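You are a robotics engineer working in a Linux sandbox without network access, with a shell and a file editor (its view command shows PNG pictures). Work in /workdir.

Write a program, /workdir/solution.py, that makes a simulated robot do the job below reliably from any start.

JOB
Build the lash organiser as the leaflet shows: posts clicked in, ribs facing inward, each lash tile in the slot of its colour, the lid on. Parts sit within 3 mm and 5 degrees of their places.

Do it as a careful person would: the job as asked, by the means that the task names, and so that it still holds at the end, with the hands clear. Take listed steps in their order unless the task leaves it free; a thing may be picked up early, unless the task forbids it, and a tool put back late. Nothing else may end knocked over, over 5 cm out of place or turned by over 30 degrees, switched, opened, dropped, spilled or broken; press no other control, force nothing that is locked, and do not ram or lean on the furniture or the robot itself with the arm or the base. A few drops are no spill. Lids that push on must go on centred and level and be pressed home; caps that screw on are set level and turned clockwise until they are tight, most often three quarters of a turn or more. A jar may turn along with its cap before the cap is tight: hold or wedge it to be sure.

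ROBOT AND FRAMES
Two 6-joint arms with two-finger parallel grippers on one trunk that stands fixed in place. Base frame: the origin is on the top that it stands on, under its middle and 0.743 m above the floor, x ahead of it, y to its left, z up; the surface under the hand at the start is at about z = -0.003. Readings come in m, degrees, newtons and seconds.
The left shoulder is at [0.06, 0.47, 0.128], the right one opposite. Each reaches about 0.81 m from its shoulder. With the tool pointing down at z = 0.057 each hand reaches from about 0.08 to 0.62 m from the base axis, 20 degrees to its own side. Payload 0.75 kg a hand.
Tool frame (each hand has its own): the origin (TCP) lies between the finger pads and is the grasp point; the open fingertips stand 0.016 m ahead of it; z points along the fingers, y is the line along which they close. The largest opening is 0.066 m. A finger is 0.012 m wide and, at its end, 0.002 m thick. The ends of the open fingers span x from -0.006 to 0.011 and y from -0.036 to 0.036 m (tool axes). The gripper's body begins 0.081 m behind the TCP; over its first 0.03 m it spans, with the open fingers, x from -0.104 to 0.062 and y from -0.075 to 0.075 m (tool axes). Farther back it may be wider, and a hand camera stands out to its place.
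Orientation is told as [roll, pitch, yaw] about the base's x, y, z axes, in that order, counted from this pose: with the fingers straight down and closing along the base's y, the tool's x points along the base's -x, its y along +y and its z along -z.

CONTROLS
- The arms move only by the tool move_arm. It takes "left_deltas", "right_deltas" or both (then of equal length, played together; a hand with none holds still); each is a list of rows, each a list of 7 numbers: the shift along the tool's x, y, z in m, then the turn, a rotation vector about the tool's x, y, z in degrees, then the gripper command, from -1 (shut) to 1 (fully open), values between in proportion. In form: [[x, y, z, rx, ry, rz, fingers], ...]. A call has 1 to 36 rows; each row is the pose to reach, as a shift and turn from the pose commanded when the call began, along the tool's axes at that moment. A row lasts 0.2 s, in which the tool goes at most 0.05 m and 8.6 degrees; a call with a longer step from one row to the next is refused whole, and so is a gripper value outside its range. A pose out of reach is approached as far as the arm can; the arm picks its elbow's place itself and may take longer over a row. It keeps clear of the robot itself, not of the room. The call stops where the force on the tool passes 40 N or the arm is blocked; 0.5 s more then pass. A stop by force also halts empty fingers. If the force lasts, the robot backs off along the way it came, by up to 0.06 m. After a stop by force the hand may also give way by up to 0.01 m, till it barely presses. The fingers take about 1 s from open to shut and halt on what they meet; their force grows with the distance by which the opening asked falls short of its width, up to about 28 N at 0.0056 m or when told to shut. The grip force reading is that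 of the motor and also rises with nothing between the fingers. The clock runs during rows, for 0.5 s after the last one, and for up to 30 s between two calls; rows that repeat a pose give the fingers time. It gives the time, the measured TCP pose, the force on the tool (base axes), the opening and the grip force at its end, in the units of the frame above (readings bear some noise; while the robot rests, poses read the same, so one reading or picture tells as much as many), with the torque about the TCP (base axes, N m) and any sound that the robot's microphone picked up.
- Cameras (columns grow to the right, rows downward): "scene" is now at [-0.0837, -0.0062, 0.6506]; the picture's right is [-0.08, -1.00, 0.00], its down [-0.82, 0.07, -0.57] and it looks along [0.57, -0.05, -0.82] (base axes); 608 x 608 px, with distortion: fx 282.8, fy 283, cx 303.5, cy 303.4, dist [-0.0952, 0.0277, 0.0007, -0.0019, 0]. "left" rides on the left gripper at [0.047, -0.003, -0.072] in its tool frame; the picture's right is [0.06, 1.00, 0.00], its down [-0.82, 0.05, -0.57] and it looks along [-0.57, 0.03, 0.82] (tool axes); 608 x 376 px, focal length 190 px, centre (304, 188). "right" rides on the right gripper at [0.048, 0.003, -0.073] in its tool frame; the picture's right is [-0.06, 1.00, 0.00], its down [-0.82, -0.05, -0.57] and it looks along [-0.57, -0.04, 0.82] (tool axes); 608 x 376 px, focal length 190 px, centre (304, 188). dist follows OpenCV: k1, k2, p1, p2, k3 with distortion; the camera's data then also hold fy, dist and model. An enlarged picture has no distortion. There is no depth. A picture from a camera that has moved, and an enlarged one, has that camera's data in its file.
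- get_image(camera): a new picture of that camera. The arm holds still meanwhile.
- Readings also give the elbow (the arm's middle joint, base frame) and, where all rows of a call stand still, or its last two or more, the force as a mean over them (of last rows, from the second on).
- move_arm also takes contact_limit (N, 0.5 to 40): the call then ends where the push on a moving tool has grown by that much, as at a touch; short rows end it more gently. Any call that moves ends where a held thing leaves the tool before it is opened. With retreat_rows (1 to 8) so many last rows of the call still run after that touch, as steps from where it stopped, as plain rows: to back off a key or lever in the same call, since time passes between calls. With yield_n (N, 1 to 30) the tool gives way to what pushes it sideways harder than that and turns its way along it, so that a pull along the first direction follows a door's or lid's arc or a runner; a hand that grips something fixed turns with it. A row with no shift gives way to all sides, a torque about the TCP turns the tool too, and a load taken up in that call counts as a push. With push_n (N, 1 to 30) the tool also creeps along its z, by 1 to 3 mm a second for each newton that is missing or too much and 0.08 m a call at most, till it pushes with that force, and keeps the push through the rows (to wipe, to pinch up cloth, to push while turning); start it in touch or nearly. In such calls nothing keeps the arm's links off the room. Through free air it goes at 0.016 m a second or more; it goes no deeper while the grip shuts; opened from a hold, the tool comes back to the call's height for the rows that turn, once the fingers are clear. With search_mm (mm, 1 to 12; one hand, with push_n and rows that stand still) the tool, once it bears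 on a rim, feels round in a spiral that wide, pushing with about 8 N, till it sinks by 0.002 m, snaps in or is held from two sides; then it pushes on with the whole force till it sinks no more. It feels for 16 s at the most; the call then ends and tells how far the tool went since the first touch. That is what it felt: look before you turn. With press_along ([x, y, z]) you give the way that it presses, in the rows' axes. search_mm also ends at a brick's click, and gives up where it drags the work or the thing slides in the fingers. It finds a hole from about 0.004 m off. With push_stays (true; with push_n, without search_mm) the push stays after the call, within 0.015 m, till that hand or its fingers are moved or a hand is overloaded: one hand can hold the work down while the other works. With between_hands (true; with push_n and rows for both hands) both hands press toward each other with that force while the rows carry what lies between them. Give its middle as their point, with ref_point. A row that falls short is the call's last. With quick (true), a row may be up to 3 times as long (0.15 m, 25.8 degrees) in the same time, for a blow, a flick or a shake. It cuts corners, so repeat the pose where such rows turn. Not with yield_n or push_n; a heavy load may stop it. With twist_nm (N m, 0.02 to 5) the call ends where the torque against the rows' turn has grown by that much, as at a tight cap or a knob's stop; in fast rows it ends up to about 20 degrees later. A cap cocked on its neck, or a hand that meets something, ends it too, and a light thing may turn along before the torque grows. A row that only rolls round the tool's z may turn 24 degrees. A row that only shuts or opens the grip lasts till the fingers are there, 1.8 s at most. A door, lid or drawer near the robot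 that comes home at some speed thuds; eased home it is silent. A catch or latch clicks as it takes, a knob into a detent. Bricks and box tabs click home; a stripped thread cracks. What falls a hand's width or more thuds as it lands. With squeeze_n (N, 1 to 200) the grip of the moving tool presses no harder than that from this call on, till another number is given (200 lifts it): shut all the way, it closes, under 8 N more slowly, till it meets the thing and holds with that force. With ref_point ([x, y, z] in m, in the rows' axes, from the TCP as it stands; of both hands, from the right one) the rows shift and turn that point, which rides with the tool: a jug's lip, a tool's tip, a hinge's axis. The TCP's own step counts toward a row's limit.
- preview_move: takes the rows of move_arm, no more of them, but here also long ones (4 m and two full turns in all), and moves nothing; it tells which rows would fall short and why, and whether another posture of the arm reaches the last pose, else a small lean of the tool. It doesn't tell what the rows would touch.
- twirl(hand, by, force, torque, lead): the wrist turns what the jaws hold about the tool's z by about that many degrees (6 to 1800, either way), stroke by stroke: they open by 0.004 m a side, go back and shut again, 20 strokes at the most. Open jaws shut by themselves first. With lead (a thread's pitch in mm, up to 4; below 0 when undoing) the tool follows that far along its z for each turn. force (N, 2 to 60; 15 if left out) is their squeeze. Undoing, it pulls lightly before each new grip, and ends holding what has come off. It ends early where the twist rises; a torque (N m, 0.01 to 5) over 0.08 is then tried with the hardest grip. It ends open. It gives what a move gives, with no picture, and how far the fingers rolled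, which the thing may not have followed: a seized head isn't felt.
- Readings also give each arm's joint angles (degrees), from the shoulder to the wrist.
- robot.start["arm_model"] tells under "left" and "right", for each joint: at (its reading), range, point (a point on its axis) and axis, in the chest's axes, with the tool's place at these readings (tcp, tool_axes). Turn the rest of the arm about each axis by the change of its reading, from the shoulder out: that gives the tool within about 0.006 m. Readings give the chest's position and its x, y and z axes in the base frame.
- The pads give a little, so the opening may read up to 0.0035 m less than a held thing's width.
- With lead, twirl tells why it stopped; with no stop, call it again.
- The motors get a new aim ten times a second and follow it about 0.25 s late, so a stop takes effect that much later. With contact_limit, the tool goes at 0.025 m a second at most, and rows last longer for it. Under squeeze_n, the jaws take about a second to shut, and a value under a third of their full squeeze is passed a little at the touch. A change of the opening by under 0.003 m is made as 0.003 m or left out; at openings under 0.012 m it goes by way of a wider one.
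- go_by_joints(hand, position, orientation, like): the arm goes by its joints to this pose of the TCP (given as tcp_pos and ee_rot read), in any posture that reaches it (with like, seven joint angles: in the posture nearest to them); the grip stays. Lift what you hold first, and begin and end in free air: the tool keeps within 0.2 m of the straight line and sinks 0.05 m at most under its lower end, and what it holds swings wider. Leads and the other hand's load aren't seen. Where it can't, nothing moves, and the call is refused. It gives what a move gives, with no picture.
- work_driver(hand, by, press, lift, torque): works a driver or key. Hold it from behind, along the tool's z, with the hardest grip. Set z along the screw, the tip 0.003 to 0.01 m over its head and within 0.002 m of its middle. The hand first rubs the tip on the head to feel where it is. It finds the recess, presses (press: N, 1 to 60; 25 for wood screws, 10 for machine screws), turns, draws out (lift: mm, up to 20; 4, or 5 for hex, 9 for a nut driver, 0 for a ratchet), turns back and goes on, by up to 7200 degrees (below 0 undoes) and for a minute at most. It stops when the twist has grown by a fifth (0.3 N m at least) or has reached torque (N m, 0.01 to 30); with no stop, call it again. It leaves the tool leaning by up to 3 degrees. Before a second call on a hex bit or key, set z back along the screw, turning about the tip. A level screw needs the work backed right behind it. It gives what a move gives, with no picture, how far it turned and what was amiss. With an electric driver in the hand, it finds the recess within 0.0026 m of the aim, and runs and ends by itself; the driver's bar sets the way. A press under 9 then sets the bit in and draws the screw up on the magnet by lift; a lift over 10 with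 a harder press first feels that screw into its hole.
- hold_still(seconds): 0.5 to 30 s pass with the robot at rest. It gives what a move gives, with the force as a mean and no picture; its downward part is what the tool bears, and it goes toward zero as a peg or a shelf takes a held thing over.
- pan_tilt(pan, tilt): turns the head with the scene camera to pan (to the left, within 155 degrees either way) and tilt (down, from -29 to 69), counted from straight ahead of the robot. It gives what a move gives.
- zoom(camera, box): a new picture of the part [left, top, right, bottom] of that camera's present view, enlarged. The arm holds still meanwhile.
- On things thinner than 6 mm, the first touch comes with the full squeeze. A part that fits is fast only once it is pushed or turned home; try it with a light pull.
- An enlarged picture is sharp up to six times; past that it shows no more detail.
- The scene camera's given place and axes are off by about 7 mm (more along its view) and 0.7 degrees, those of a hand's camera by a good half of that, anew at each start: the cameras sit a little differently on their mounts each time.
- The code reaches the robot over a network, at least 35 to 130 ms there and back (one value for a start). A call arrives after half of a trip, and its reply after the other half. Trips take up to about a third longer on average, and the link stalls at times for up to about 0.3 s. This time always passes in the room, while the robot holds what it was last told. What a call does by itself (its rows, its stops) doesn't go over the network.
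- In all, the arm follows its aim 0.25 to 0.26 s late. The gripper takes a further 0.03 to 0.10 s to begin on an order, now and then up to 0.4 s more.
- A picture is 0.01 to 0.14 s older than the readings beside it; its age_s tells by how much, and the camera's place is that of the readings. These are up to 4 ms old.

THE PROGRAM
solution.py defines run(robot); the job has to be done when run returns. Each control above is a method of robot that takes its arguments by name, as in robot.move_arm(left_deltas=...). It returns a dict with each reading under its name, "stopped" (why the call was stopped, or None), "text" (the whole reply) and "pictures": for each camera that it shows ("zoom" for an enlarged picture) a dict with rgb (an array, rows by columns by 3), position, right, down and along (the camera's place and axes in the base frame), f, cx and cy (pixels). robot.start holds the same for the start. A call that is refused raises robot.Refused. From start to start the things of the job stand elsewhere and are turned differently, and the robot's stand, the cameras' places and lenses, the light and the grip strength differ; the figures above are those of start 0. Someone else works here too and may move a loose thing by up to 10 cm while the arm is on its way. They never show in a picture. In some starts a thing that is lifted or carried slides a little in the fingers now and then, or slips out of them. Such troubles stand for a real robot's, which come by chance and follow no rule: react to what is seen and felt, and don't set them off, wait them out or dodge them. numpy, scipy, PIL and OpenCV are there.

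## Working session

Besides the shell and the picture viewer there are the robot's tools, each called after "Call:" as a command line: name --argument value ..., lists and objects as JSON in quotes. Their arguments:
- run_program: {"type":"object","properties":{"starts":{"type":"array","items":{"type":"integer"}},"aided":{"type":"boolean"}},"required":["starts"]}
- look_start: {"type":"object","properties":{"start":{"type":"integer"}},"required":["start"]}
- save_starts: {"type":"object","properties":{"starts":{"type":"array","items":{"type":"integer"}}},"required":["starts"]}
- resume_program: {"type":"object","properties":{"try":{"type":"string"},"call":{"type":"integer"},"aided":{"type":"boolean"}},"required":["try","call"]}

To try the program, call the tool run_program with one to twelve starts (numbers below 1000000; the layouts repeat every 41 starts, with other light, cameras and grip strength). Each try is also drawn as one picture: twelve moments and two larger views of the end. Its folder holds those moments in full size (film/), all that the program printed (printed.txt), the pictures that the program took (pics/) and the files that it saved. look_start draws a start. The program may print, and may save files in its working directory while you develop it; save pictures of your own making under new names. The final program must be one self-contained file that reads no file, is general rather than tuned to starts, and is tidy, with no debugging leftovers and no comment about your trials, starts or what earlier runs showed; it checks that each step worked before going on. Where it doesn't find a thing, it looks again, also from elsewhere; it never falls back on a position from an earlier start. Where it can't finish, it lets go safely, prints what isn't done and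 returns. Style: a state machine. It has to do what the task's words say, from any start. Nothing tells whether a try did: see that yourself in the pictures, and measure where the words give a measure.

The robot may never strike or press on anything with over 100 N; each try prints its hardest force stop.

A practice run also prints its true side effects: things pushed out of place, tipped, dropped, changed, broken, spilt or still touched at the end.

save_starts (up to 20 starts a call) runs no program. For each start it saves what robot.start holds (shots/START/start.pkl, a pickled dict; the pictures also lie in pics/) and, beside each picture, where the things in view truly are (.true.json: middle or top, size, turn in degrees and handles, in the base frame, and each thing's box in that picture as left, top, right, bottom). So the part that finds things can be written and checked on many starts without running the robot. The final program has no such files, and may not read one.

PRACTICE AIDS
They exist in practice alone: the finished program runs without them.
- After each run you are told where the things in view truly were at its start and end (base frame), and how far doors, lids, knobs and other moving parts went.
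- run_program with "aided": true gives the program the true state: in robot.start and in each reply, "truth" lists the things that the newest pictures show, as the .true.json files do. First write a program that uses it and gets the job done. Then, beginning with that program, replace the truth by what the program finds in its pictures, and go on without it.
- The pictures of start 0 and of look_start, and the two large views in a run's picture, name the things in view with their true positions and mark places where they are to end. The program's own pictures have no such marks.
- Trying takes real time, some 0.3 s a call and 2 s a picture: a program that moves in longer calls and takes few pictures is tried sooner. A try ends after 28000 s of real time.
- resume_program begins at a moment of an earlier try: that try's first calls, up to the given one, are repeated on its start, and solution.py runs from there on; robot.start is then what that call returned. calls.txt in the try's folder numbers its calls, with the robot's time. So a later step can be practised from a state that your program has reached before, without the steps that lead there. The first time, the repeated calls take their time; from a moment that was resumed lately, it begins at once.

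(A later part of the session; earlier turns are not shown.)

```bash
cd /workdir && cat src/30_arm.py src/40_parts.py
```

```text
# ---------------------------------------------------------------- the arms

class Arm:
    """One arm: its kinematics with their learned errors, and moves that allow for its friction."""

    UPPER, BEND, FORE, HAND = 0.30585, 11.23 * DEG, 0.3, 0.1997
    REACH, WIDEST = 0.587, 66 * MM
    LIMITS = np.array([[-170, -70, 6, -110, 15, -170], [170, 66, 160, 110, 122, 170]]) * DEG
    FRICTION = np.array([0.28, 0.27, 0.27, 0.1, 0.1, 0.3]) * DEG
    STIFFNESS = np.array([400, 400, 400, 100, 100, 30])
    SHOULDER = np.eye(6)[1]

    def __init__(self, robot, name, belief):
        self.robot, self.name, self.belief = robot, name, belief
        self.side = 1 if name == "left" else -1
        self.shoulder = np.array([0.06, 0.47 * self.side, 0.128])
        frame = self.base = belief.doubt(Frame(shift(*self.shoulder)), spread([5, 5, 1.5], [0.3, 0.3, 0.7]))
        self.links, self.errors = [], []
        for axis, degrees in zip((2, 1, 1, 2, 1, 2), (0.1, 0.2, 0.35, 2.2, 1.6, 1.8)):
            self.links.append(Frame(np.eye(4), frame))
            frame = belief.doubt(Frame(np.eye(4), self.links[-1]), spread(0.25, 0.06 + degrees * np.eye(3)[axis]))
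            self.errors.append(frame)
        self.tool = belief.doubt(Frame(np.eye(4), frame, GRIPPER), spread(0.3, 0.1))
        self.fingers = {side: Frame(np.eye(4), self.tool, FINGERS[side]) for side in (-1, 1)}
        self.bodies = [Frame(np.eye(4), self.errors[2], FOREARM), self.tool, *self.fingers.values()]
        self.q, self.asked, self.adrift = np.zeros(6), self.WIDEST, True
        self.held, self.twin, self.clicked = None, None, False
        self.read(robot.start)
        self.aim = self.reading
        self.mount = inverse(self.reading) @ camera_pose(robot.start["pictures"][name])
        self.camera = belief.doubt(Frame(self.mount, self.tool), spread([3, 3, 5], 0.4))

    def link_poses(self, q):
        elbow = shift(self.UPPER * np.sin(self.BEND), 0, self.UPPER * np.cos(self.BEND))
        return [turn(z=q[0]), turn(y=q[1]), elbow @ turn(y=q[2]), shift(z=self.FORE) @ turn(z=q[3]),
                turn(y=q[4]), shift(z=self.HAND) @ turn(z=q[5])]

    def nominal(self, q):
        """The tool's pose as the motors would read it."""
        return functools.reduce(np.matmul, self.link_poses(q), shift(*self.shoulder))

    def actual(self, q):
        """The tool's pose with the errors learned so far."""
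        links = [link @ error.T for link, error in zip(self.link_poses(q), self.errors)]
        return functools.reduce(np.matmul, links, self.base.T) @ self.tool.T

    def jacobian(self, q, point):
        frames = list(itertools.accumulate(self.link_poses(q), np.matmul, initial=shift(*self.shoulder)))[1:]
        axes = np.array([T[:3, axis] for T, axis in zip(frames, (2, 1, 1, 2, 1, 2))])
        return np.c_[np.cross(axes, point - np.array(frames)[:, :3, 3]), axes].T

    def wrist(self, T):
        return T[..., :3, 3] - self.HAND * T[..., :3, 2] - self.shoulder

    def angles(self, T):
        """The joint angles at which the motors read this pose."""
        x, y, z = wrist = self.wrist(T)
        elbow = np.arccos(np.clip((wrist @ wrist - self.UPPER ** 2 - self.FORE ** 2)
                                  / (2 * self.UPPER * self.FORE), -1, 1))
        lean = np.arctan2(np.hypot(x, y), z) - np.arctan2(np.sin(elbow), self.UPPER / self.FORE + np.cos(elbow))
        M = turn(y=-lean - elbow) @ turn(z=-np.arctan2(y, x)) @ T
        return np.array([np.arctan2(y, x), lean - self.BEND, elbow + self.BEND, np.arctan2(M[1, 2], M[0, 2]),
                         np.arccos(np.clip(M[2, 2], -1, 1)), np.arctan2(M[2, 1], -M[2, 0])])

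    def strain(self, T):
        """How awkward the pose is for the arm: 0 is easy, infinite is out of reach."""
        q, stretch = self.angles(T), norm(self.wrist(T))
        margin = min((q - self.LIMITS[0]).min(), (self.LIMITS[1] - q).min())
        if stretch > self.REACH - 10 * MM or margin < 6 * DEG or norm(self.wrist(T)[:2]) < 0.13:
            return np.inf
        off_shoulder = norm(GRIPPER.outline[::3] - apply(inverse(T), self.shoulder)).min()
        excess = (stretch - 0.53) / 0.04, 1 - margin / (25 * DEG), (0.135 - off_shoulder) / 0.011
        return np.sum(np.maximum(excess, 0) ** 2) + 0.3 * q[3] ** 2

    def solve(self, T):
        """The joint angles that truly bring the tool to this pose."""
        q = self.angles(T)
        for _ in range(4):
            q = self.angles(self.nominal(q) @ inverse(self.actual(q)) @ T)
        if norm(self.wrist(self.nominal(q))) > self.REACH + 8 * MM or np.any((q < self.LIMITS[0] - 0.05)
                                                                             | (q > self.LIMITS[1] + 0.05)):
            raise Setback(f"out of the {self.name} arm's reach")
        return q

    def sag(self, q):
        """How far gravity pulls the joints past their aim."""
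        levers = -self.jacobian(q, self.nominal(q)[:3, 3])[2]
        wrist = levers[1] - norm(self.wrist(self.nominal(q))[:2])
        return DEG * np.array([0, 0.43 + 3.17 * levers[1] - 2.74 * levers[2] + 0.58 * wrist,
                               0.19 + 1.18 * levers[2] - 0.94 * wrist, 1.9 * levers[3], 1.9 * levers[4], 0])

    def note(self, reading):
        """Takes in a reading of the tool's pose."""
        q = self.angles(reading)
        keep = np.exp(-norm(q - self.q) / 0.5)
        self.tool.T = twist(keep * untwist(self.tool.T))
        self.belief.doubt(self.tool, (1 - keep ** 2) * spread(0.3, 0.1), keep)
        self.q, self.reading = q, reading
        for link, T in zip(self.links, self.link_poses(q)):
            link.T = T

    def read(self, reply):
        turned = Rotation.from_euler("xyz", reply[self.name + "_ee_rot"], degrees=True).as_matrix()
        self.note(pose(turned, reply[self.name + "_tcp_pos"]) @ DOWNWARD)
        self.opening, self.force = reply[self.name + "_opening"], np.array(reply[self.name + "_force"])
        self.clicked |= any(sound in reply["text"].partition("heard")[2] for sound in ("snap", "click"))
        for side, finger in self.fingers.items():
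            finger.T = shift(y=side * self.opening / 2)

    def anchor(self):
        """Makes the commanded pose known, by asking for one outright."""
        angles = np.round(Rotation.from_matrix((self.reading @ DOWNWARD)[:3, :3]).as_euler("xyz", degrees=True), 1)
        position = np.round(self.reading[:3, 3] + 10 * MM * UP, 3)
        self.read(self.robot.go_by_joints(hand=self.name, position=position.tolist(), orientation=angles.tolist()))
        self.aim = pose(Rotation.from_euler("xyz", angles, degrees=True).as_matrix(), position) @ DOWNWARD
        self.adrift = False

    def play(self, aims):
        """Commands these joint angles, a row each; False if the arm was stopped."""
        poses, last = [], self.aim
        for T in map(self.nominal, aims):
            step = untwist(inverse(last) @ T)
            count = int(max(norm(step[:3]) / 0.048, norm(step[3:]) / (8.3 * DEG))) + 1
            poses += [last @ twist(step * k / count) for k in range(1, count + 1)]
            last = T
        for first in range(0, len(poses), 36):
            chunk = poses[first:first + 36]
            rows = [[*(untwist(inverse(self.aim) @ T) / [1, 1, 1, DEG, DEG, DEG]).tolist(),
                     float(2 * self.asked / self.WIDEST - 1)] for T in chunk]
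            reply = self.robot.move_arm(**{self.name + "_deltas": rows})
            self.read(reply)
            self.aim = chunk[-1]
            if reply["stopped"] or "out of reach" in reply["text"]:
                self.aim, self.adrift, self.twin.adrift = self.reading, True, True
            if reply["stopped"]:
                return False
        return True

    def lead(self, path):
        """Aims that take the joints along the path: ahead by their friction, which grows with load."""
        aims, last, heading = [], self.q, np.zeros(6)
        for q in path:
            moves, sag = np.abs(q - last) > 0.06 * DEG, self.sag(q)
            heading, last = np.where(moves, np.sign(q - last), heading), np.where(moves, q, last)
            aims.append(q - sag + heading * (self.FRICTION + 0.32 * np.abs(sag)))
        return np.array(aims)

    def give(self, q, point, force):
        """How far the joints give when the point (tool axes) exerts that force."""
        return force @ self.jacobian(q, apply(self.nominal(q), point))[:3] / self.STIFFNESS

    def follow(self, path):
        return self.play(self.lead(path))

    def relax(self):
        self.follow([self.q] * 2)

    def pull(self, poses, newtons):
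        """Takes the tool through the poses against a drag of that force."""
        path = [self.solve(T) for T in poses]
        ways = unit(np.diff([apply(T, PADS) for T in (self.tool.world, *poses)], axis=0) * [1, 1, 0])
        self.play(self.lead(path) + [self.give(q, PADS, newtons * way) for q, way in zip(path, ways)])
        self.relax()

    def line(self, T, step=6 * MM):
        """Moves the tool straight to the pose."""
        start = self.tool.world
        way = untwist(inverse(start) @ T)
        count = int((norm(way[:3]) + 0.15 * norm(way[3:])) / step) + 2
        return self.follow([self.solve(start @ twist(way * share)) for share in eased(count)])

    def rise(self, height, way=UP):
        """Lifts the tool in a straight line, as far as the arm reaches."""
        wrist = self.wrist(self.reading)
        room = np.sqrt(max((self.REACH + 4 * MM) ** 2 - norm(np.cross(wrist, way)) ** 2, 0)) - wrist @ way
        return self.line(shift(*way * max(min(height, room), 0)) @ self.tool.world, 8 * MM)

    def raised(self, q):
        """The posture that has the hand well above everything, turned as in q."""
        T = self.nominal(q)
        x, y, z = wrist = self.wrist(T)
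        scale = np.clip(np.hypot(x, y), 0.22, 0.44) / np.hypot(x, y)
        lifted = self.angles(shift(*(np.array([x * scale, y * scale, max(z, 0.29)]) - wrist)) @ T)
        lifted[5] = q[5] + wrap(lifted[5] - q[5])
        return np.clip(lifted, self.LIMITS[0] + 6 * DEG, self.LIMITS[1] - 6 * DEG)

    def travel(self, T):
        """Goes over everything to the pose, from free air to free air."""
        goal = self.solve(T)
        if self.adrift:
            self.sweep([self.raised(self.q)])
            self.anchor()
        if np.abs(goal - self.q).max() > 2 * DEG:
            self.sweep([self.raised(self.q), self.raised(goal), goal])

    def sweep(self, corners):
        corners = np.array([self.q, *corners])
        rows = np.r_[0, np.cumsum(norm(np.diff(corners, axis=0) / DEG / [4, 3, 4, 7, 7, 7]))]
        places = eased(int(rows[-1]) + 3) * rows[-1]
        if not self.follow(np.transpose([np.interp(places, rows, joint) for joint in corners.T])):
            raise Setback(f"the {self.name} arm was stopped on its way")

    def grip(self, opening):
        """Sets the fingers and waits till they rest."""
        self.asked = min(opening, self.WIDEST)
        for _ in range(3):
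            before = self.opening
            self.follow([self.q] * 5)
            if min(abs(self.opening - self.asked), abs(self.opening - before)) < 1 * MM:
                break

    def steer(self, T, point):
        """How wrist and shoulder alone bring the point (tool axes) to where the pose has it.

        Gives the wrist's change, the depth of the shoulder's dip and the tilt that is left.
        """
        tool = self.tool.world
        miss = np.r_[apply(T, point) - apply(tool, point), untwist(T @ inverse(tool))[3:]]
        J = self.jacobian(self.q, apply(self.reading, point))
        change = np.zeros(6)
        change[[1, 3, 4, 5]] = np.linalg.solve(J[[0, 1, 2, 5]][:, [1, 3, 4, 5]], miss[[0, 1, 2, 5]])
        return change * (1 - self.SHOULDER), -change[1] * J[2, 1], norm((miss - J @ change)[3:5])

    def poise(self, T, point, height, tolerance, radius=0.03):
        """Comes to rest so that dipping the shoulder by about that height brings the tool to the pose.

        Every move lands a little off and the big joints stick, so the last millimetres are made by
        the wrist alone, judged within that radius of the point (tool axes) that has to fit.
        """
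        hover = self.solve(T)
        hover[1] += height / self.jacobian(hover, apply(T, point))[2, 1]
        owed, bumps = np.zeros(6), 0
        for attempt in range(30):
            if self.force[2] > 13:
                bumps += 1
                self.rise(10 * MM)
            if self.adrift or bumps > 1:
                break
            wrist, depth, tilt = self.steer(T, point)
            allowance = 1 + attempt / 10
            miss = self.jacobian(self.q, apply(self.reading, point)) @ wrist * [1, 1, 0, 0, 0, radius]
            if not -2.4 * MM < depth - height < 3 * MM or tilt > 0.8 * DEG * allowance:
                self.line(self.actual(hover))
                owed *= 0
            elif norm(miss) > tolerance * allowance:
                self.play(self.lead([self.q + 0.7 * wrist]) + owed + 0.05 * DEG * (-1) ** attempt * self.SHOULDER)
                owed = np.clip(owed + 0.15 * wrist, -0.3 * DEG, 0.3 * DEG)
            else:
                return depth
        self.adrift = True
        raise Setback(f"the {self.name} hand does not settle")

    def dip(self, depth, point, wrist=None, leeway=1.3 * MM):
        """Lowers the point (tool axes) by the shoulder alone, after that change of the wrist."""
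        rate = -self.SHOULDER / self.jacobian(self.q, apply(self.reading, point))[2, 1]
        path = [] if wrist is None else [self.q + wrist * share for share in (0.6, 1, 1)]
        start, extra = path[-1] if path else self.q, 0.0
        self.follow(path + [start + rate * depth * share for share in eased(int(abs(depth) / (2.5 * MM)) + 2)])
        for _ in range(2):
            short = depth - (self.q - start)[1] / rate[1]
            if short > leeway:
                extra = min(extra + 0.6 * short, 4 * MM)
                self.follow([self.q + rate * (short + extra * share) for share in (0, 0.6, 1)])

    def press(self, point, most):
        """Pushes straight down at the point (tool axes), harder and harder, till a click or that force."""
        rest, give = self.q - self.sag(self.q), self.give(self.q, point, -UP)
        push, more = 0.0, min(most, 16)
        while more > 1.5 and push < 1.7 * most:
            if not self.play([rest + give * (push + more * share) for share in eased(4)]) or self.clicked:
                break
            push, more = push + more, min(most - self.force[2], 6)
        self.relax()
        return self.clicked


# ---------------------------------------------------------------- the parts and their seats

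PADS = np.array([3, 0, 12]) * MM


@dataclass(eq=False)
class Grip:
    T: np.ndarray  # the tool's pose in the part's frame
    width: float
    cost: float
    slack: float = 0.0  # how much narrower than that the part may turn out to be


def grips(width, points, tilts, turns=2, roll=0, shallow=0):
    """Grips with the pads at the points (mm), leaning by the tilts (degrees, each with its cost)."""
    return [Grip(shift(*np.array(point) * MM) @ turn(x=roll * DEG) @ turn(z=2 * np.pi * k / turns) @ DOWNWARD
                 @ turn(y=tilt * DEG) @ shift(*-PADS - shallow * MM * UP), width * MM, 0.3 * number + cost + abs(shallow) / 8)
            for number, point in enumerate(points) for tilt, cost in tilts.items() for k in range(turns)]


def around(*middles):
    return {middle + lean: abs(lean) / 40 for middle in middles for lean in (0, -22, 22, -45, 45)}


def askew(grip, degrees, slack):
    """Marks a grip that meets the part at that angle: it is good only for moving it to a better place."""
    return replace(grip, cost=grip.cost + 4 + abs(degrees) / 25, slack=slack * MM)


def post_spares():
    """Grips for a post that lies."""
    spares = [grip for shallow in (0, 8)
              for grip in grips(18, [(0, 0, z) for z in (14, 24, 46)], around(-90, 90), 4, shallow=shallow)]
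    for degrees, z, k in itertools.product((-40, -22, 22, 40), (16, 29, 42), range(4)):
        width = (18 + 25 * abs(np.sin(degrees * DEG))) / np.cos(degrees * DEG)
        spares += [askew(replace(grip, T=shift(z=z * MM) @ turn(z=k * np.pi / 2) @ grip.T), degrees, width - 18)
                   for grip in grips(width, [(0, 0, 0)], around(-90, 90), 1, roll=degrees)]
    return spares


def plate_spares(thickness, half_length, height):
    """Grips for a plate that stands on an end or on its head, lies flat, or leans."""
    end, y = min(half_length - 14, 50), max(thickness / 2 - 2.5, 0)
    xs = [side * share * end for share in (1, 0.6, 0.2, 1.4) for side in (-1, 1) if share * end < half_length - 10]
    spares = grips(thickness, [(x, y, z) for x in (-end, end) for z in (11, height - 11)], around(0, 90, 180, 270))
    for face in (-1, 1):
        spares += grips(height, [(x, -3 * face, height / 2) for x in xs], around(0), roll=90 * face)
    for degrees in (-45, -25, 25, 45):
        width = (thickness + 12 * abs(np.sin(degrees * DEG))) / np.cos(degrees * DEG)
        spares += [askew(grip, degrees, width - thickness)
                   for grip in grips(width, [(x, y, height - 7) for x in xs], around(0), roll=degrees)]
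    return spares


@dataclass(eq=False)
class Kind:
    hand: str          # the hand on its side of the table
    turns: int         # ways in which it fits its seat
    grips: list        # grips with which it can be put in
    spares: list       # grips from which it has to change hands
    corner: tuple      # the point of it that enters first
    entry: float       # height over the seat at which that point enters
    lift: float        # lift that takes it clear of its neighbours
    presses: tuple     # forces with which it is pushed home, one after the other
    middle: tuple      # middle of its coloured bulk
    half: tuple        # half the size of that bulk
    flips: tuple       # axes of the half turns about that middle after which it looks much the same


def mm(*values):
    return np.array(values) * MM


POST_TILTS = {-52: 0, -60: 0.5, -44: 0.4, -37: 0.6, -28: 0.3, -18: 0.6, 30: 1.6, 45: 2}
PLATE_TILTS = {-20: 0, -10: 0.2, -30: 0.3, 0: 0.5, -38: 1, 12: 1.2, 25: 1.5}
KINDS = {
    "post": Kind("left", 4, grips(18, [(0, 0, z) for z in (42, 33, 49, 25)], POST_TILTS, 4), post_spares(),
                 corner=mm(0, 0, -9), entry=9 * MM, lift=50 * MM, presses=(32, 37),
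                 middle=mm(0, 0, 29), half=mm(9, 9, 30), flips=(0,)),
    "side panel": Kind("right", 1, grips(8.5, [(x, 2.25, 24) for x in (10, -10)], PLATE_TILTS), plate_spares(8.5, 97, 42),
                       corner=mm(97.4, 0, 11), entry=57 * MM, lift=60 * MM, presses=(9, 18),
                       middle=mm(0, 2.25, 21), half=mm(97, 4, 21), flips=(0, 1, 2)),
    "end panel": Kind("right", 2, grips(4, [(x, 0, 27) for x in (0, 8, -8, 16, -16)], PLATE_TILTS), plate_spares(4, 45, 42),
                      corner=mm(45.4, 0, 11), entry=57 * MM, lift=60 * MM, presses=(9, 18),
                      middle=mm(0, 0, 21), half=mm(45, 2, 21), flips=(0,)),
    "tile": Kind("left", 2, grips(5, [(x, 0, 50) for x in (0, 8, -8)], PLATE_TILTS)
                 + grips(5, [(0, 0, 50)], PLATE_TILTS, shallow=11), plate_spares(5, 47, 64),
                 corner=mm(47, 0, 0), entry=42 * MM, lift=78 * MM, presses=(9, 18),
                 middle=mm(0, 0, 54), half=mm(47, 2.5, 10), flips=(0,)),
    "lid": Kind("right", 2, grips(14, [(0, 0, 26)], PLATE_TILTS), [],
                corner=mm(112, 0, 0), entry=9 * MM, lift=60 * MM, presses=(14, 26),
                middle=mm(0, 0, 28), half=mm(19.5, 6.5, 7.5), flips=()),
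}
KINDS["white tile"] = replace(KINDS["tile"], middle=mm(0, 0, 32), half=mm(47, 2.5, 32), flips=())


def kind_of(name):
    return KINDS.get(name, KINDS["tile"])


class Part(Frame):
    def __init__(self, name, shape):
        super().__init__(np.eye(4), None, shape, name)
        self.kind = kind_of(name)
        self.material = MATERIALS[shape.material[0]]
        self.strayed, self.taken_from, self.tried = name == "post", [], []

    def lookalikes(self, T):
        """That pose, and those that could be mistaken for it."""
        return [T] + [T @ pivoted(self.kind.middle, turn(*np.pi * np.eye(3)[axis])) for axis in self.kind.flips]


class Seat:
    """A place on the foot for a part of that name."""

    def __init__(self, name, x, y, z, yaw=0):
        self.name, self.T, self.part = name, shift(x * MM, y * MM, z * MM) @ turn(z=yaw * DEG), None

    def ways(self, part):
        """The poses on the foot in which the part fits."""
        return [self.T @ turn(z=2 * np.pi * k / part.kind.turns) for k in range(part.kind.turns)]

    def miss(self, part, foot):
        """The part's shift and turn from this seat."""
        misses = [untwist(inverse(foot.world @ way) @ part.world) for way in self.ways(part)]
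        return min(misses, key=lambda miss: norm(miss[3:]))

    def has(self, part, foot, gap=2.5 * MM):
        """Whether the part is in this seat, at most that far from its floor."""
        return np.all(np.abs(self.miss(part, foot)) < [3 * MM, 3 * MM, gap, 4 * DEG, 3 * DEG, 3 * DEG])

    def top_marks(self):
        """Marks for the top of the part that is in this seat."""
        half, centre = self.part.shape.half, self.part.shape.centre
        points = apply(shift(z=FOOT_HEIGHT) @ self.T, [centre + half * (share, 0, 0.95) for share in (-0.7, 0, 0.7)])
        return [(self.part.material, 0.4, *point) for point in np.rint(points / MM)]


def leaflet():
    """All seats, in the order in which the leaflet fills them."""
    return ([Seat("post", x, y, 10) for x, y in CORNERS]
            + [Seat("side panel", 0, 50, 0, 180), Seat("side panel", 0, -50, 0)]
            + [Seat("end panel", x, 0, 0, 90) for x in (-102, 102)]
            + [Seat(colour + " tile", 20 * k - 80, 0, 0, 90) for k, colour in enumerate(COLOURS)]
            + [Seat("lid", 0, 0, 59)])


def marks(material, weight, xs, ys, z):
    return [(material, weight / len(xs) / len(ys), x, y, z) for x in xs for y in ys]


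TRAY_MARKS = (marks("tray", 1, (-128, -60, 0, 128), (-115, 115), 6) + marks("tray", 0.5, (-128, -40), (-60, 0, 60), 6)
              + marks("tray", -0.5, (-100, 0, 100), (-138, 138), 6) + marks("tray", -0.5, (-150, 150), (-90, 0, 90), 6))
FOOT_MARKS = ([mark for x, y in CORNERS for mark in marks("gold", 1, span(6, x), span(6, y), 24)
               + marks("gold", -1, span(20, x), span(20, y), 16)]
              + [(colour, 0.3, 20 * k - 80, -63.5, 16) for k, colour in enumerate(COLOURS)]
              + marks("marble", 0.5, (-70, 0, 70), (-40, 40), 16))
LYING_POST = shift(-24.5 * MM, 0, 9 * MM) @ turn(y=np.pi / 2)

# The ways in which a post rests: marks to find it by, and the poses that these may stand for.
POST_RESTS = [(marks("gold", 1, (-26, -13, 0, 13, 26), (-6, 6), 12) + marks("gold", -0.4, (-20, 0, 20), (-19, 19), 12)
               + marks("gold", -0.2, (-43, 43), (0,), 12), [LYING_POST, turn(z=np.pi) @ LYING_POST]),
              ([mark for z in (18, 34, 50, 66) for mark in marks("gold", 1, (-6, 6), (-6, 6), z)],
               [shift(z=11 * MM) @ turn(z=yaw) for yaw in (0, 0.52, 1.05)])]
```

```bash
cd /workdir && cat src/50_bench.py src/60_plans.py
```

```text
# ---------------------------------------------------------------- the bench

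def region_points(region, z=0.0):
    return np.array(list(itertools.product(*region, [z])))


def solids_of(things):
    return [(thing.world, thing.shape) for thing in things]


def table_grey(picture):
    """The colour that the bare table has in this camera."""
    view = View(picture, Frame(camera_pose(picture)), 1.0)
    pixels = view.project(region_points((np.arange(0.08, 0.5, 0.01), np.arange(-0.4, 0.4, 0.01))))
    inside = view.inside(pixels)
    colours = view.sample((pixels[inside] if inside.any() else pixels)[None])[0]
    saturation = np.ptp(colours, axis=1) / np.maximum(colours.max(1), 1)
    colours = colours[saturation <= max(0.35, np.percentile(saturation, 10))]
    grey = np.median(colours[colours.max(1) >= 0.7 * np.percentile(colours.max(1), 92)], axis=0)
    return grey.mean() * (grey / grey.mean()) ** 0.7


class Bench:
    """Where everything is believed to be, and the looks that keep that up to date."""

    def __init__(self, robot):
        self.robot, self.belief = robot, Belief()
        self.lenses = robot.start["pictures"]
        self.greys = {name: table_grey(picture) for name, picture in self.lenses.items()}
        self.arms = {name: Arm(robot, name, self.belief) for name in ("left", "right")}
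        self.arms["left"].twin, self.arms["right"].twin = self.arms["right"], self.arms["left"]
        self.cameras = {"scene": self.belief.doubt(Frame(camera_pose(self.lenses["scene"])), spread([5, 5, 9], 0.6)),
                        **{name: arm.camera for name, arm in self.arms.items()}}
        self.table = self.belief.doubt(Frame(shift(z=-5 * MM)), spread([0, 0, 4], 0))
        self.foot = Frame(np.eye(4), None, FOOT, "foot")
        self.trays = {"left": Frame(np.eye(4), None, TILE_TRAY, "tile tray"),
                      "right": Frame(np.eye(4), None, PANEL_TRAY, "panel tray")}
        self.backdrop = [Frame(np.eye(4), tray, BEHIND_TRAY) for tray in self.trays.values()]
        self.seats = leaflet()
        shapes = {"post": POST, "side panel": SIDE, "end panel": END, "lid": LID, **TILES}
        self.parts = [Part(seat.name, shapes[seat.name]) for seat in self.seats]

    @property
    def level(self):
        return self.table.T[2, 3]

    def things(self, *left_out):
        """The things whose place is known."""
        return [thing for thing in (self.foot, *self.trays.values(), *self.parts)
                if thing.hangs_on(self.table, *(arm.tool for arm in self.arms.values())) and thing not in left_out]

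    def bodies(self):
        return self.things() + [body for arm in self.arms.values() for body in arm.bodies]

    def loose(self, *names):
        return [part for part in self.parts if part.name in names and part.parent in (self.table, *self.trays.values())]

    def view(self, name, points=None):
        """A new picture from that camera, enlarged to show the points."""
        if points is None:
            picture = self.robot.get_image(camera=name)["pictures"][name]
        else:
            lens = self.lenses[name]
            size = np.array(lens["rgb"].shape[1::-1])
            local = apply(inverse(self.cameras[name].world), points)
            flat = np.clip(local[:, :2] / np.maximum(local[:, 2:], 0.01), -1.6, 1.6)
            k1, k2 = lens.get("dist", (0, 0))[:2]
            squared = norm(flat)[:, None] ** 2
            pixels = lens["f"] * flat * (1 + k1 * squared + k2 * squared ** 2) + [lens["cx"], lens["cy"]]
            half = size * np.clip((np.ptp(pixels, axis=0) / size).max() * 1.12, 1 / 6, 1) / 2
            middle = np.clip((pixels.min(0) + pixels.max(0)) / 2, half, size - half)
            corners = np.rint(np.r_[middle - half, middle + half]).astype(int).tolist()
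            picture = self.robot.zoom(camera=name, box=corners)["pictures"]["zoom"]
        if name in self.arms:
            self.arms[name].note(camera_pose(picture) @ inverse(self.arms[name].mount))
        return View(picture, self.cameras[name], self.greys[name])

    def views(self, points):
        return [self.view(name, points) for name in self.cameras]

    def confirm(self, views, *wanted, starts=80, least=0.45):
        """Updates the belief from the views, if they show the wanted things about where they should be."""
        for thing in self.things(*self.trays.values()):
            self.belief.doubt(thing, spread([0.15, 0.15, 0], [0, 0, 0.05]) if thing is self.foot else spread(0.1, 0.1))
        fit = Fit(views, self.bodies(), self.things(), self.belief, starts)
        if all(fit.support(thing) > least for thing in wanted) and (wanted or fit.support() > least):
            fit.accept()
            return True
        fit.undo()
        return False

    def mistaken(self, views, part):
        """Whether the views show the part another way round; if so, the belief is put right."""
        poses, supports = part.lookalikes(part.T), []
        doubt = about(part.kind.middle, spread([0.7, 0.7, 4] if part.name == "post" else 1.5, 1))
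        for part.T in poses:
            supports.append(Fit(views, self.bodies(), [part], Belief([(part, doubt)]), 30).support())
        part.T = poses[0]
        if max(supports) > supports[0]:
            self.belief.place(part, poses[np.argmax(supports)], part.parent, doubt)
        return max(supports) > supports[0]

    def could_rest(self, thing):
        """Whether the thing, so posed, is over the table and neither floats nor sinks into something."""
        x, y, _ = thing.centre
        gap = self.clearance(solids_of([thing]), thing)
        return -0.08 < x < 0.57 and abs(y) < 0.52 and -6 * MM < gap < 10 * MM

    def locate(self, thing, views, poses, doubt):
        """Puts the thing on the table at whichever of the poses the views bear out best, if any."""
        last_seen, thing.parent, results = thing.world, self.table, []
        for T in poses:
            thing.T = inverse(self.table.T) @ T
            tracked = [other for other in self.things() if other.hangs_on(thing)]
            fit = Fit(views, self.bodies(), tracked, Belief([(thing, doubt)]), 100)
            if len(views) == 1 or self.could_rest(thing):
                results.append((fit.support(), fit.score, thing.T))
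        support, _, T = max(results, key=lambda result: result[0] ** 2 * result[1], default=(0, 0, None))
        if support > 0.5:
            self.belief.place(thing, T, self.table, doubt)
        else:
            thing.T, thing.parent = last_seen, None
        return thing.parent is not None

    def locate_level(self, thing, view, poses, height):
        """Like locate, for a thing that stands level at that height over the table."""
        if not self.locate(thing, [view], [T @ shift(z=height) for T in poses], spread([5, 5, 8], [0.6, 0.6, 3])):
            return False
        place = view.on_level(view.project(thing.world[:3, 3]), self.level + height)[0]
        self.belief.place(thing, shift(*place[:2], height) @ turn(z=yaw_of(thing.T)), self.table,
                          spread([10, 10, 0.2], [0.02, 0.02, 2]))
        if not self.confirm([view], thing, starts=10):
            thing.parent = None
        return thing.parent is not None

    def find_foot(self):
        """Finds the foot by its sockets and colour strip, and by the tops of the parts that are in it."""
        signs = FOOT_MARKS + [mark for seat in self.seats if seat.part is not None for mark in seat.top_marks()]
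        last_seen = shift(*self.foot.T[:2, 3], self.level) @ turn(z=yaw_of(self.foot.T))
        self.foot.parent = None
        for camera in self.cameras:
            view = self.view(camera, region_points(((0.06, 0.58), (-0.32, 0.24))))
            places = likely_places(view, signs, ((0.11, 0.5), (-0.24, 0.16)), self.level, self.things(), count=3)
            for T in places + [last_seen]:
                near = self.view(camera, apply(T, FOOT.outline))
                if self.locate_level(self.foot, near, [T, T @ turn(z=np.pi)], FOOT_HEIGHT):
                    return
        raise Setback("the foot is not in sight")

    def find_tray(self, name):
        tray, side = self.trays[name], self.arms[name].side
        for camera in ("scene", name):
            view = self.view(camera, region_points(((0.08, 0.62), span(0.3, 0.3 * side))))
            places = likely_places(view, TRAY_MARKS, ((0.2, 0.5), span(0.2, 0.3 * side)), self.level, count=2)
            places = [shift(*T[:3, 3]) @ turn(z=wrap(yaw_of(T), np.pi / 2)) for T in places]
            if self.locate_level(tray, view, places, 6 * MM):
                return
        raise Setback(f"the {tray.name} is not in sight")

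    def take_stock(self, name):
        """Sees which parts stand in that tray's holders."""
        tray = self.trays[name]
        view = self.view("scene", apply(tray.world, region_points((span(0.14), span(0.13)), 30 * MM)))
        if name == "left":
            parts = [part for part in self.parts if part.name in TILES]
            holders = [shift(48 * MM, 24 * MM * k) for k in range(-4, 5)]
            top = region_points((np.linspace(-0.04, 0.04, 9), [0]), 62 * MM)
            pixels = np.array([view.project(apply(tray.world @ T, top)) for T in holders])
            match = np.array([view.sample(pixels, view.mask(colour)).mean(1) for colour in COLOURS])
            holders = [holders[k] for k in linear_sum_assignment(-match)[1]]
        else:
            parts = [part for part in self.parts if part.kind.hand == "right"]
            holders = [shift(x * MM, y * MM) @ turn(z=-np.pi / 2)
                       for x, y in ((-67, 0), (-23, 0), (-107, 58), (-107, -58), (69, 0))]
        for part, T in zip(parts, holders):
            self.belief.place(part, T, tray, spread([1, 0.7, 0.4], [0.1 if part.name == "lid" else 1, 0.1, 0.4]))
        fit = Fit([view], self.bodies(), self.things(), self.belief)
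        fit.accept()
        for part in parts:
            if fit.support(part) < 0.3:
                part.lose()

    def find_posts(self):
        """Finds the posts that lie or stand in and around the tile tray."""
        region = (-0.03, 0.38), (0.04, 0.46)
        view = self.view("scene", region_points(region, 20 * MM))
        for post in [part for part in self.parts if part.name == "post" and part.parent is None]:
            poses = [T @ rest for signs, rests in POST_RESTS
                     for T in likely_places(view, signs, region, self.level, self.things(), count=3) for rest in rests]
            post.T = self.trays["left"].world @ shift(-0.1)
            self.locate(post, [view], poses, about(POST.centre, spread(4, 6)))

    def hunt(self, part, spot):
        """Looks with all cameras, from afar and then closer, for a part that may lie anyhow near that spot."""
        steps = np.arange(-0.15, 0.15, 6 * MM)
        places = np.stack(np.meshgrid(spot[0] + steps, spot[1] + steps, self.level + np.arange(3, 110, 6) * MM), axis=3)
        places, last_seen, found = places.reshape(len(steps), -1, 3), part.T, []
        points = places[::7, ::7].reshape(-1, 3)
        for _ in range(2):
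            part.T, part.parent = last_seen, None
            views = self.views(points)
            self.confirm(views)
            clues = [Clues(view, part.material, self.bodies() + self.backdrop) for view in views]
            poses = [alike for T in likely_poses(clues, part.kind.half, places, tumbles=part.name != "lid")
                     for alike in part.lookalikes(T @ shift(*-part.kind.middle))]
            poses += [T @ shift(x * MM) for T in part.taken_from for x in (0, -12, 12)] + found + [last_seen]
            if self.locate(part, views, poses, about(part.kind.middle, spread(5, 7))):
                found = [part.world]
            points = apply((found or poses)[0], 1.8 * part.shape.outline - 0.8 * part.shape.centre)
        part.strayed = True
        if part.parent is None or not self.confirm(views, part):
            part.T, part.parent = last_seen, None
        return part.parent is not None

    def learn_mount(self, arm, views):
        """Finds from the fingers' outlines how the camera sits on the hand."""
        fit = Fit(views, arm.bodies, arm.fingers.values(), self.belief, 200)
        if fit.support() > 0.5:
            fit.accept()
        else:
            fit.undo()

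    def obstacles(self, *left_out):
        return solids_of(self.things(*left_out) + self.backdrop) + [(np.eye(4), SURROUNDINGS)]

    def clearance(self, solids, *left_out):
        """The least distance of the solids (pose and shape) from the table and the things on it."""
        return min(lowest(solids) - self.level, separation(solids, self.obstacles(*left_out)))


# ---------------------------------------------------------------- planning

HANDOVER_COST = 3
HEADROOM = 115 * MM  # over the table; nothing on it is that tall


def raised(T, height):
    return shift(z=height) @ T


def way_out(T):
    """The most upward direction in which a tool at this pose can move along its pads."""
    return unit(UP - T[2, 1] * T[:3, 1])


def backed(T, distance):
    return shift(*way_out(T) * distance) @ T


def hover_height(kind):
    return kind.entry + max(kind.corner[2], 0) + 12 * MM


def cheapest(options):
    return min(options, key=lambda option: option[0])


def best_way(bench, arm, part, seat, grip):
    """The strain and the pose on the foot with which the part, so gripped, is best put into its seat."""
    best = np.inf, None
    for way in seat.ways(part):
        T = bench.foot.world @ way @ grip.T
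        strain = max(arm.strain(T), arm.strain(raised(T, hover_height(part.kind))))
        if strain < best[0] and T[2, 2] < -0.4:
            room = bench.clearance(hand_at(T, grip.width - MM), part) / MM
            best = cheapest([best, (strain + 0.15 * max(5 - room, 0) ** 2 if room > 0.5 else np.inf, way)])
    return best


def pick_strain(arm, part, T):
    """Strain of taking the part with the tool at T; the fingers have to point down, best in a way not yet tried."""
    if T[2, 2] > -0.55 or abs(T[2, 1]) > 0.75:
        return np.inf
    repeats = sum(np.exp(-norm(untwist(inverse(T) @ tried) / np.repeat([0.04, 0.5], 3)) ** 2) for tried in part.tried)
    return max(arm.strain(T), arm.strain(backed(T, part.kind.lift - 10 * MM))) + 2 * repeats


def best_opening(bench, part, grip, ignored):
    """The cost of the crowding around the fingers, and the opening that keeps it least.

    Loose posts may be nudged aside if need be; nothing else may be touched.
    """
    T, options = part.world @ grip.T, []
    for opening in {min(grip.width + 2 * gap * MM, Arm.WIDEST) for gap in (6, 4, 2.5)}:
        hand = hand_at(T, opening, grip.width) + hand_at(backed(T, 20 * MM), opening) + hand_at(backed(T, 40 * MM), opening)
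        room = bench.clearance(hand, part, *ignored) / MM
        firm_room = room if room > 2 else bench.clearance(hand, part, *ignored, *bench.loose("post")) / MM
        narrowness = 6 - (opening - grip.width) / (2 * MM)
        options.append((2 * max(2 - firm_room, 0) ** 2 + 0.7 * max(3 - room, 0) + 0.03 * narrowness ** 2, opening))
    return min(options)


def second_grips(bench, taker, part, seat, grip):
    """Grips, the best first, with which the other hand can take the part over; those that suit the seat lead."""
    holder = hand_at(grip.T, grip.width + 8 * MM)
    seating, spares = ([other for other in others if -0.9 < other.T[:3, 2] @ grip.T[:3, 2] < 0.35 and other.width < 0.02]
                       for others in (part.kind.grips, part.kind.spares))
    for other in sorted(seating, key=lambda other: other.cost) + sorted(spares, key=lambda other: -other.T[2, 2]):
        if separation(holder, hand_at(other.T, other.width + 12 * MM, other.width)) > 6 * MM:
            strain = best_way(bench, taker, part, seat, other)[0] if other in seating else 2 * HANDOVER_COST
            if strain < 2 or other in spares:
                yield strain + other.cost, other


def plan_handover(bench, giver, part, seat, grip):
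    """The other hand's grip, and the part's pose in the air while it changes hands."""
    taker = giver.twin
    for _, other in itertools.islice(second_grips(bench, taker, part, seat, grip), 8):
        pointing = [[0, -giver.side, -1], [0, -taker.side, -1]]
        facing = Rotation.align_vectors(pointing, [grip.T[:3, 2], other.T[:3, 2] + 0.01 * other.T[:3, 1]])[0]
        options = []
        for x, roll, pitch, yaw in itertools.product((0.26, 0.34), (0, -20, 20), (0, -25, 25), (0, -25, 25)):
            T = (shift(x, 0, 0.19) @ turn(roll * DEG, pitch * DEG, yaw * DEG) @ pose(facing.as_matrix(), 0)
                 @ shift(*-apply(other.T, PADS)))
            tools = [(arm, G @ shift(z=-back)) for arm, G in ((giver, grip.T), (taker, other.T)) for back in (0, 0.09)]
            T = raised(T, max(bench.level + HEADROOM - lowest([(T @ G, GRIPPER) for _, G in tools]), 0))
            options.append((sum(arm.strain(T @ G) for arm, G in tools) + (abs(roll) + abs(pitch) + abs(yaw)) / 100, T))
        strain, T = cheapest(options)
        if strain < 5:
            return other, T
    raise Setback(f"the {part.name} cannot change hands")


def best_pick(bench, parts, seat, too_costly, ignored=()):
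    """The part, arm, grip and opening, if any, with which one of the parts is best taken (to that seat)."""
    options = [(grip.cost + pick_strain(arm, part, part.world @ grip.T) + HANDOVER_COST * (not direct),
                direct, part, arm, grip) for part in parts for arm in bench.arms.values() for direct in (True, False)
               for grip in part.kind.grips + ([] if direct else part.kind.spares)]
    best = too_costly, None
    for cost, direct, part, arm, grip in sorted(options, key=lambda option: option[0]):
        if cost >= best[0] - 0.2:
            break
        crowding, opening = best_opening(bench, part, grip, ignored)
        cost += crowding
        if cost < best[0] and seat and not grip.slack:
            cost += (best_way(bench, arm, part, seat, grip) if direct
                     else next(second_grips(bench, arm.twin, part, seat, grip), [np.inf]))[0]
        best = cheapest([best, (cost, (part, arm, grip, opening))])
    return best[1]


def plan_pick(bench, seat, too_costly):
    """The best pick, if any, of a part for the seat or, if other loose parts hem those in, of one of these."""
    parts = bench.loose(seat.name)
    near = sorted((other for other in bench.loose(*(part.name for part in bench.parts)) if other not in parts),
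                  key=lambda other: min(norm(other.centre - part.centre) for part in parts))[:6]
    pick = best_pick(bench, parts, seat, too_costly)
    for count, other in enumerate(near, 1):
        if pick is None and best_pick(bench, parts, seat, too_costly, near[:count]):
            pick = best_pick(bench, [other], None, too_costly) or best_pick(bench, near[:count], None, too_costly)
    return pick


def room_map(bench, moving):
    """A function that tells how far places on the table (complex) are from all things but the moving one."""
    cell, count = 2 * MM, 1000
    standing = [thing for thing in bench.things(moving) if thing.parent is bench.table] + bench.backdrop
    points = np.vstack([apply(T, shape.outline) for T, shape in solids_of(standing)] + [SURROUNDINGS.outline])
    taken = np.histogram2d(*points[:, :2].T, count, [span(cell * count / 2)] * 2)[0]
    distances = cell * ndimage.distance_transform_edt(taken == 0)

    def room(places):
        cells = places / cell + count / 2 * (1 + 1j)
        return distances[cells.real.astype(int) % count, cells.imag.astype(int) % count].min(-1)

    return room


def plan_set_down(bench, arm):
    """The tool's pose that has the held part on the table, as low and as far from other things as can be."""
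    part, room, options = arm.held, room_map(bench, arm.held), []
    outline = np.vstack([apply(part.T, part.shape.outline), FINGERS[1].outline])
    leans = [DOWNWARD @ turn(y=tilt * DEG) for tilt in range(-45, 46)]
    lean = min((raised(T, bench.level - apply(T, outline)[:, 2].min()) for T in leans),
               key=lambda T: apply(T @ part.T, part.shape.centre)[2])
    for x, y, yaw in itertools.product(np.arange(0.07, 0.5, 0.04), np.arange(0.14, 0.4, 0.04), (0, 0.5, 1, 1.5)):
        T = shift(x, y * arm.side) @ turn(z=-yaw * np.pi * arm.side) @ lean
        strain = max(arm.strain(T), arm.strain(raised(T, 70 * MM)))
        if strain < np.inf:
            gap = separation(hand_at(T, arm.opening + 12 * MM) + [(T @ part.T, part.shape)], bench.obstacles(part))
            options.append((3 * MM * strain - gap - min(room(apply(T, outline) @ [1, 1j, 0]), 4 * gap) / 4, T))
    return cheapest(options)[1]


def stretch(bench, places=None, yaws=None):
    """How far from its shoulder a wrist has to go to fill the open seats, now or with the foot at those places."""
    if places is None:
        places, yaws = complex(*bench.foot.world[:2, 3]), yaw_of(bench.foot.world)
    place, heading, worst = np.asarray(places)[..., None], np.exp(1j * yaws)[..., None], 0
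    for seat in bench.seats:
        if seat.part is None:
            kind = kind_of(seat.name)
            arm = bench.arms[kind.hand]
            tools = np.array([seat.T @ grip.T for grip in kind.grips if grip.cost <= 0.5])
            wrists = arm.wrist(raised(tools, bench.foot.world[2, 3] + hover_height(kind))) + arm.shoulder * [1, 1, 0]
            flat = np.abs(place + heading * (wrists[:, 0] + 1j * wrists[:, 1]) - complex(*arm.shoulder[:2]))
            worst = np.maximum(worst, np.hypot(flat, wrists[:, 2]).min(-1))
    return worst


def plan_drag(bench, holding=None):
    """The arm, the socket and the foot's poses along the first of up to two strokes that bring the foot within reach.

    A slab trails the point by which it is pulled: the angle a of that point to the way shrinks by r sin(a) / c^2
    for each metre, where r is the point's distance from the middle and c the radius of the slab's friction.
    """
    T, room_of, friction_radius = bench.foot.world, room_map(bench, bench.foot), 0.12
    rim = FOOT.outline[FOOT.outline[:, 2] < -15 * MM][::2] @ [1, 1j, 0]
    start = complex(*T[:2, 3]), yaw_of(T)
    holds = [(arm, corner) for arm in bench.arms.values() if arm.held is None for corner in CORNERS]
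    shoulders = np.array([[[complex(*arm.shoulder[:2])]] for arm, _ in holds])
    levers = np.array([[[complex(*corner) * MM]] for _, corner in holds])
    ways, lengths = np.arange(0, 360, 15)[:, None] * DEG, np.arange(0, 0.2, 8 * MM)

    def room_at(places, yaws):
        return room_of(np.asarray(places)[..., None] + rim * np.exp(1j * yaws)[..., None])

    def strokes(place, yaw):
        """For each hold, way and length: the foot's place and yaw, the effort, and what is still amiss."""
        angles = wrap(yaw + np.angle(levers) - ways)
        yaws = yaw - angles + 2 * np.arctan(np.tan(angles / 2) * np.exp(-abs(levers) * lengths / friction_radius ** 2))
        places = np.broadcast_to(place + lengths * np.exp(1j * ways), yaws.shape)
        room, reach = room_at(places, yaws), abs(places + levers * np.exp(1j * yaws) - shoulders)
        possible = np.logical_and.accumulate((reach < 0.55) & (room > min(8 * MM, room_at(*start) - 3 * MM)), axis=2)
        possible &= lengths > 0
        effort = 0.08 + 0.7 * lengths + 0.4 * np.cumsum(np.maximum(0.02 - room, 0), axis=2)
        amiss = 3 * np.maximum(0.025 - room, 0) + 5 * np.maximum(0.235 - places.real, 0)
        amiss[possible] += 15 * np.maximum(stretch(bench, places[possible], yaws[possible]) - 0.535, 0)
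        return places, yaws, np.where(possible, effort, np.inf), amiss

    places, yaws, effort, amiss = strokes(*start)
    effort[[hold == holding for hold in holds]] -= 0.08
    costs = effort + amiss
    for k in itertools.product(range(len(holds)), range(0, len(ways), 2), range(3, len(lengths), 3)):
        if effort[k] + 0.12 < costs.min():
            costs[k] = min(costs[k], effort[k] + np.add(*strokes(places[k], yaws[k])[2:]).min())
    if costs.min() == np.inf:
        raise Setback("the foot cannot be brought within reach")
    hold, way, end = np.unravel_index(costs.argmin(), costs.shape)
    return (*holds[hold], [shift(place.real, place.imag, T[2, 3]) @ turn(z=yaw)
                           for place, yaw in zip(places[hold, way, :end + 1], yaws[hold, way])])
```

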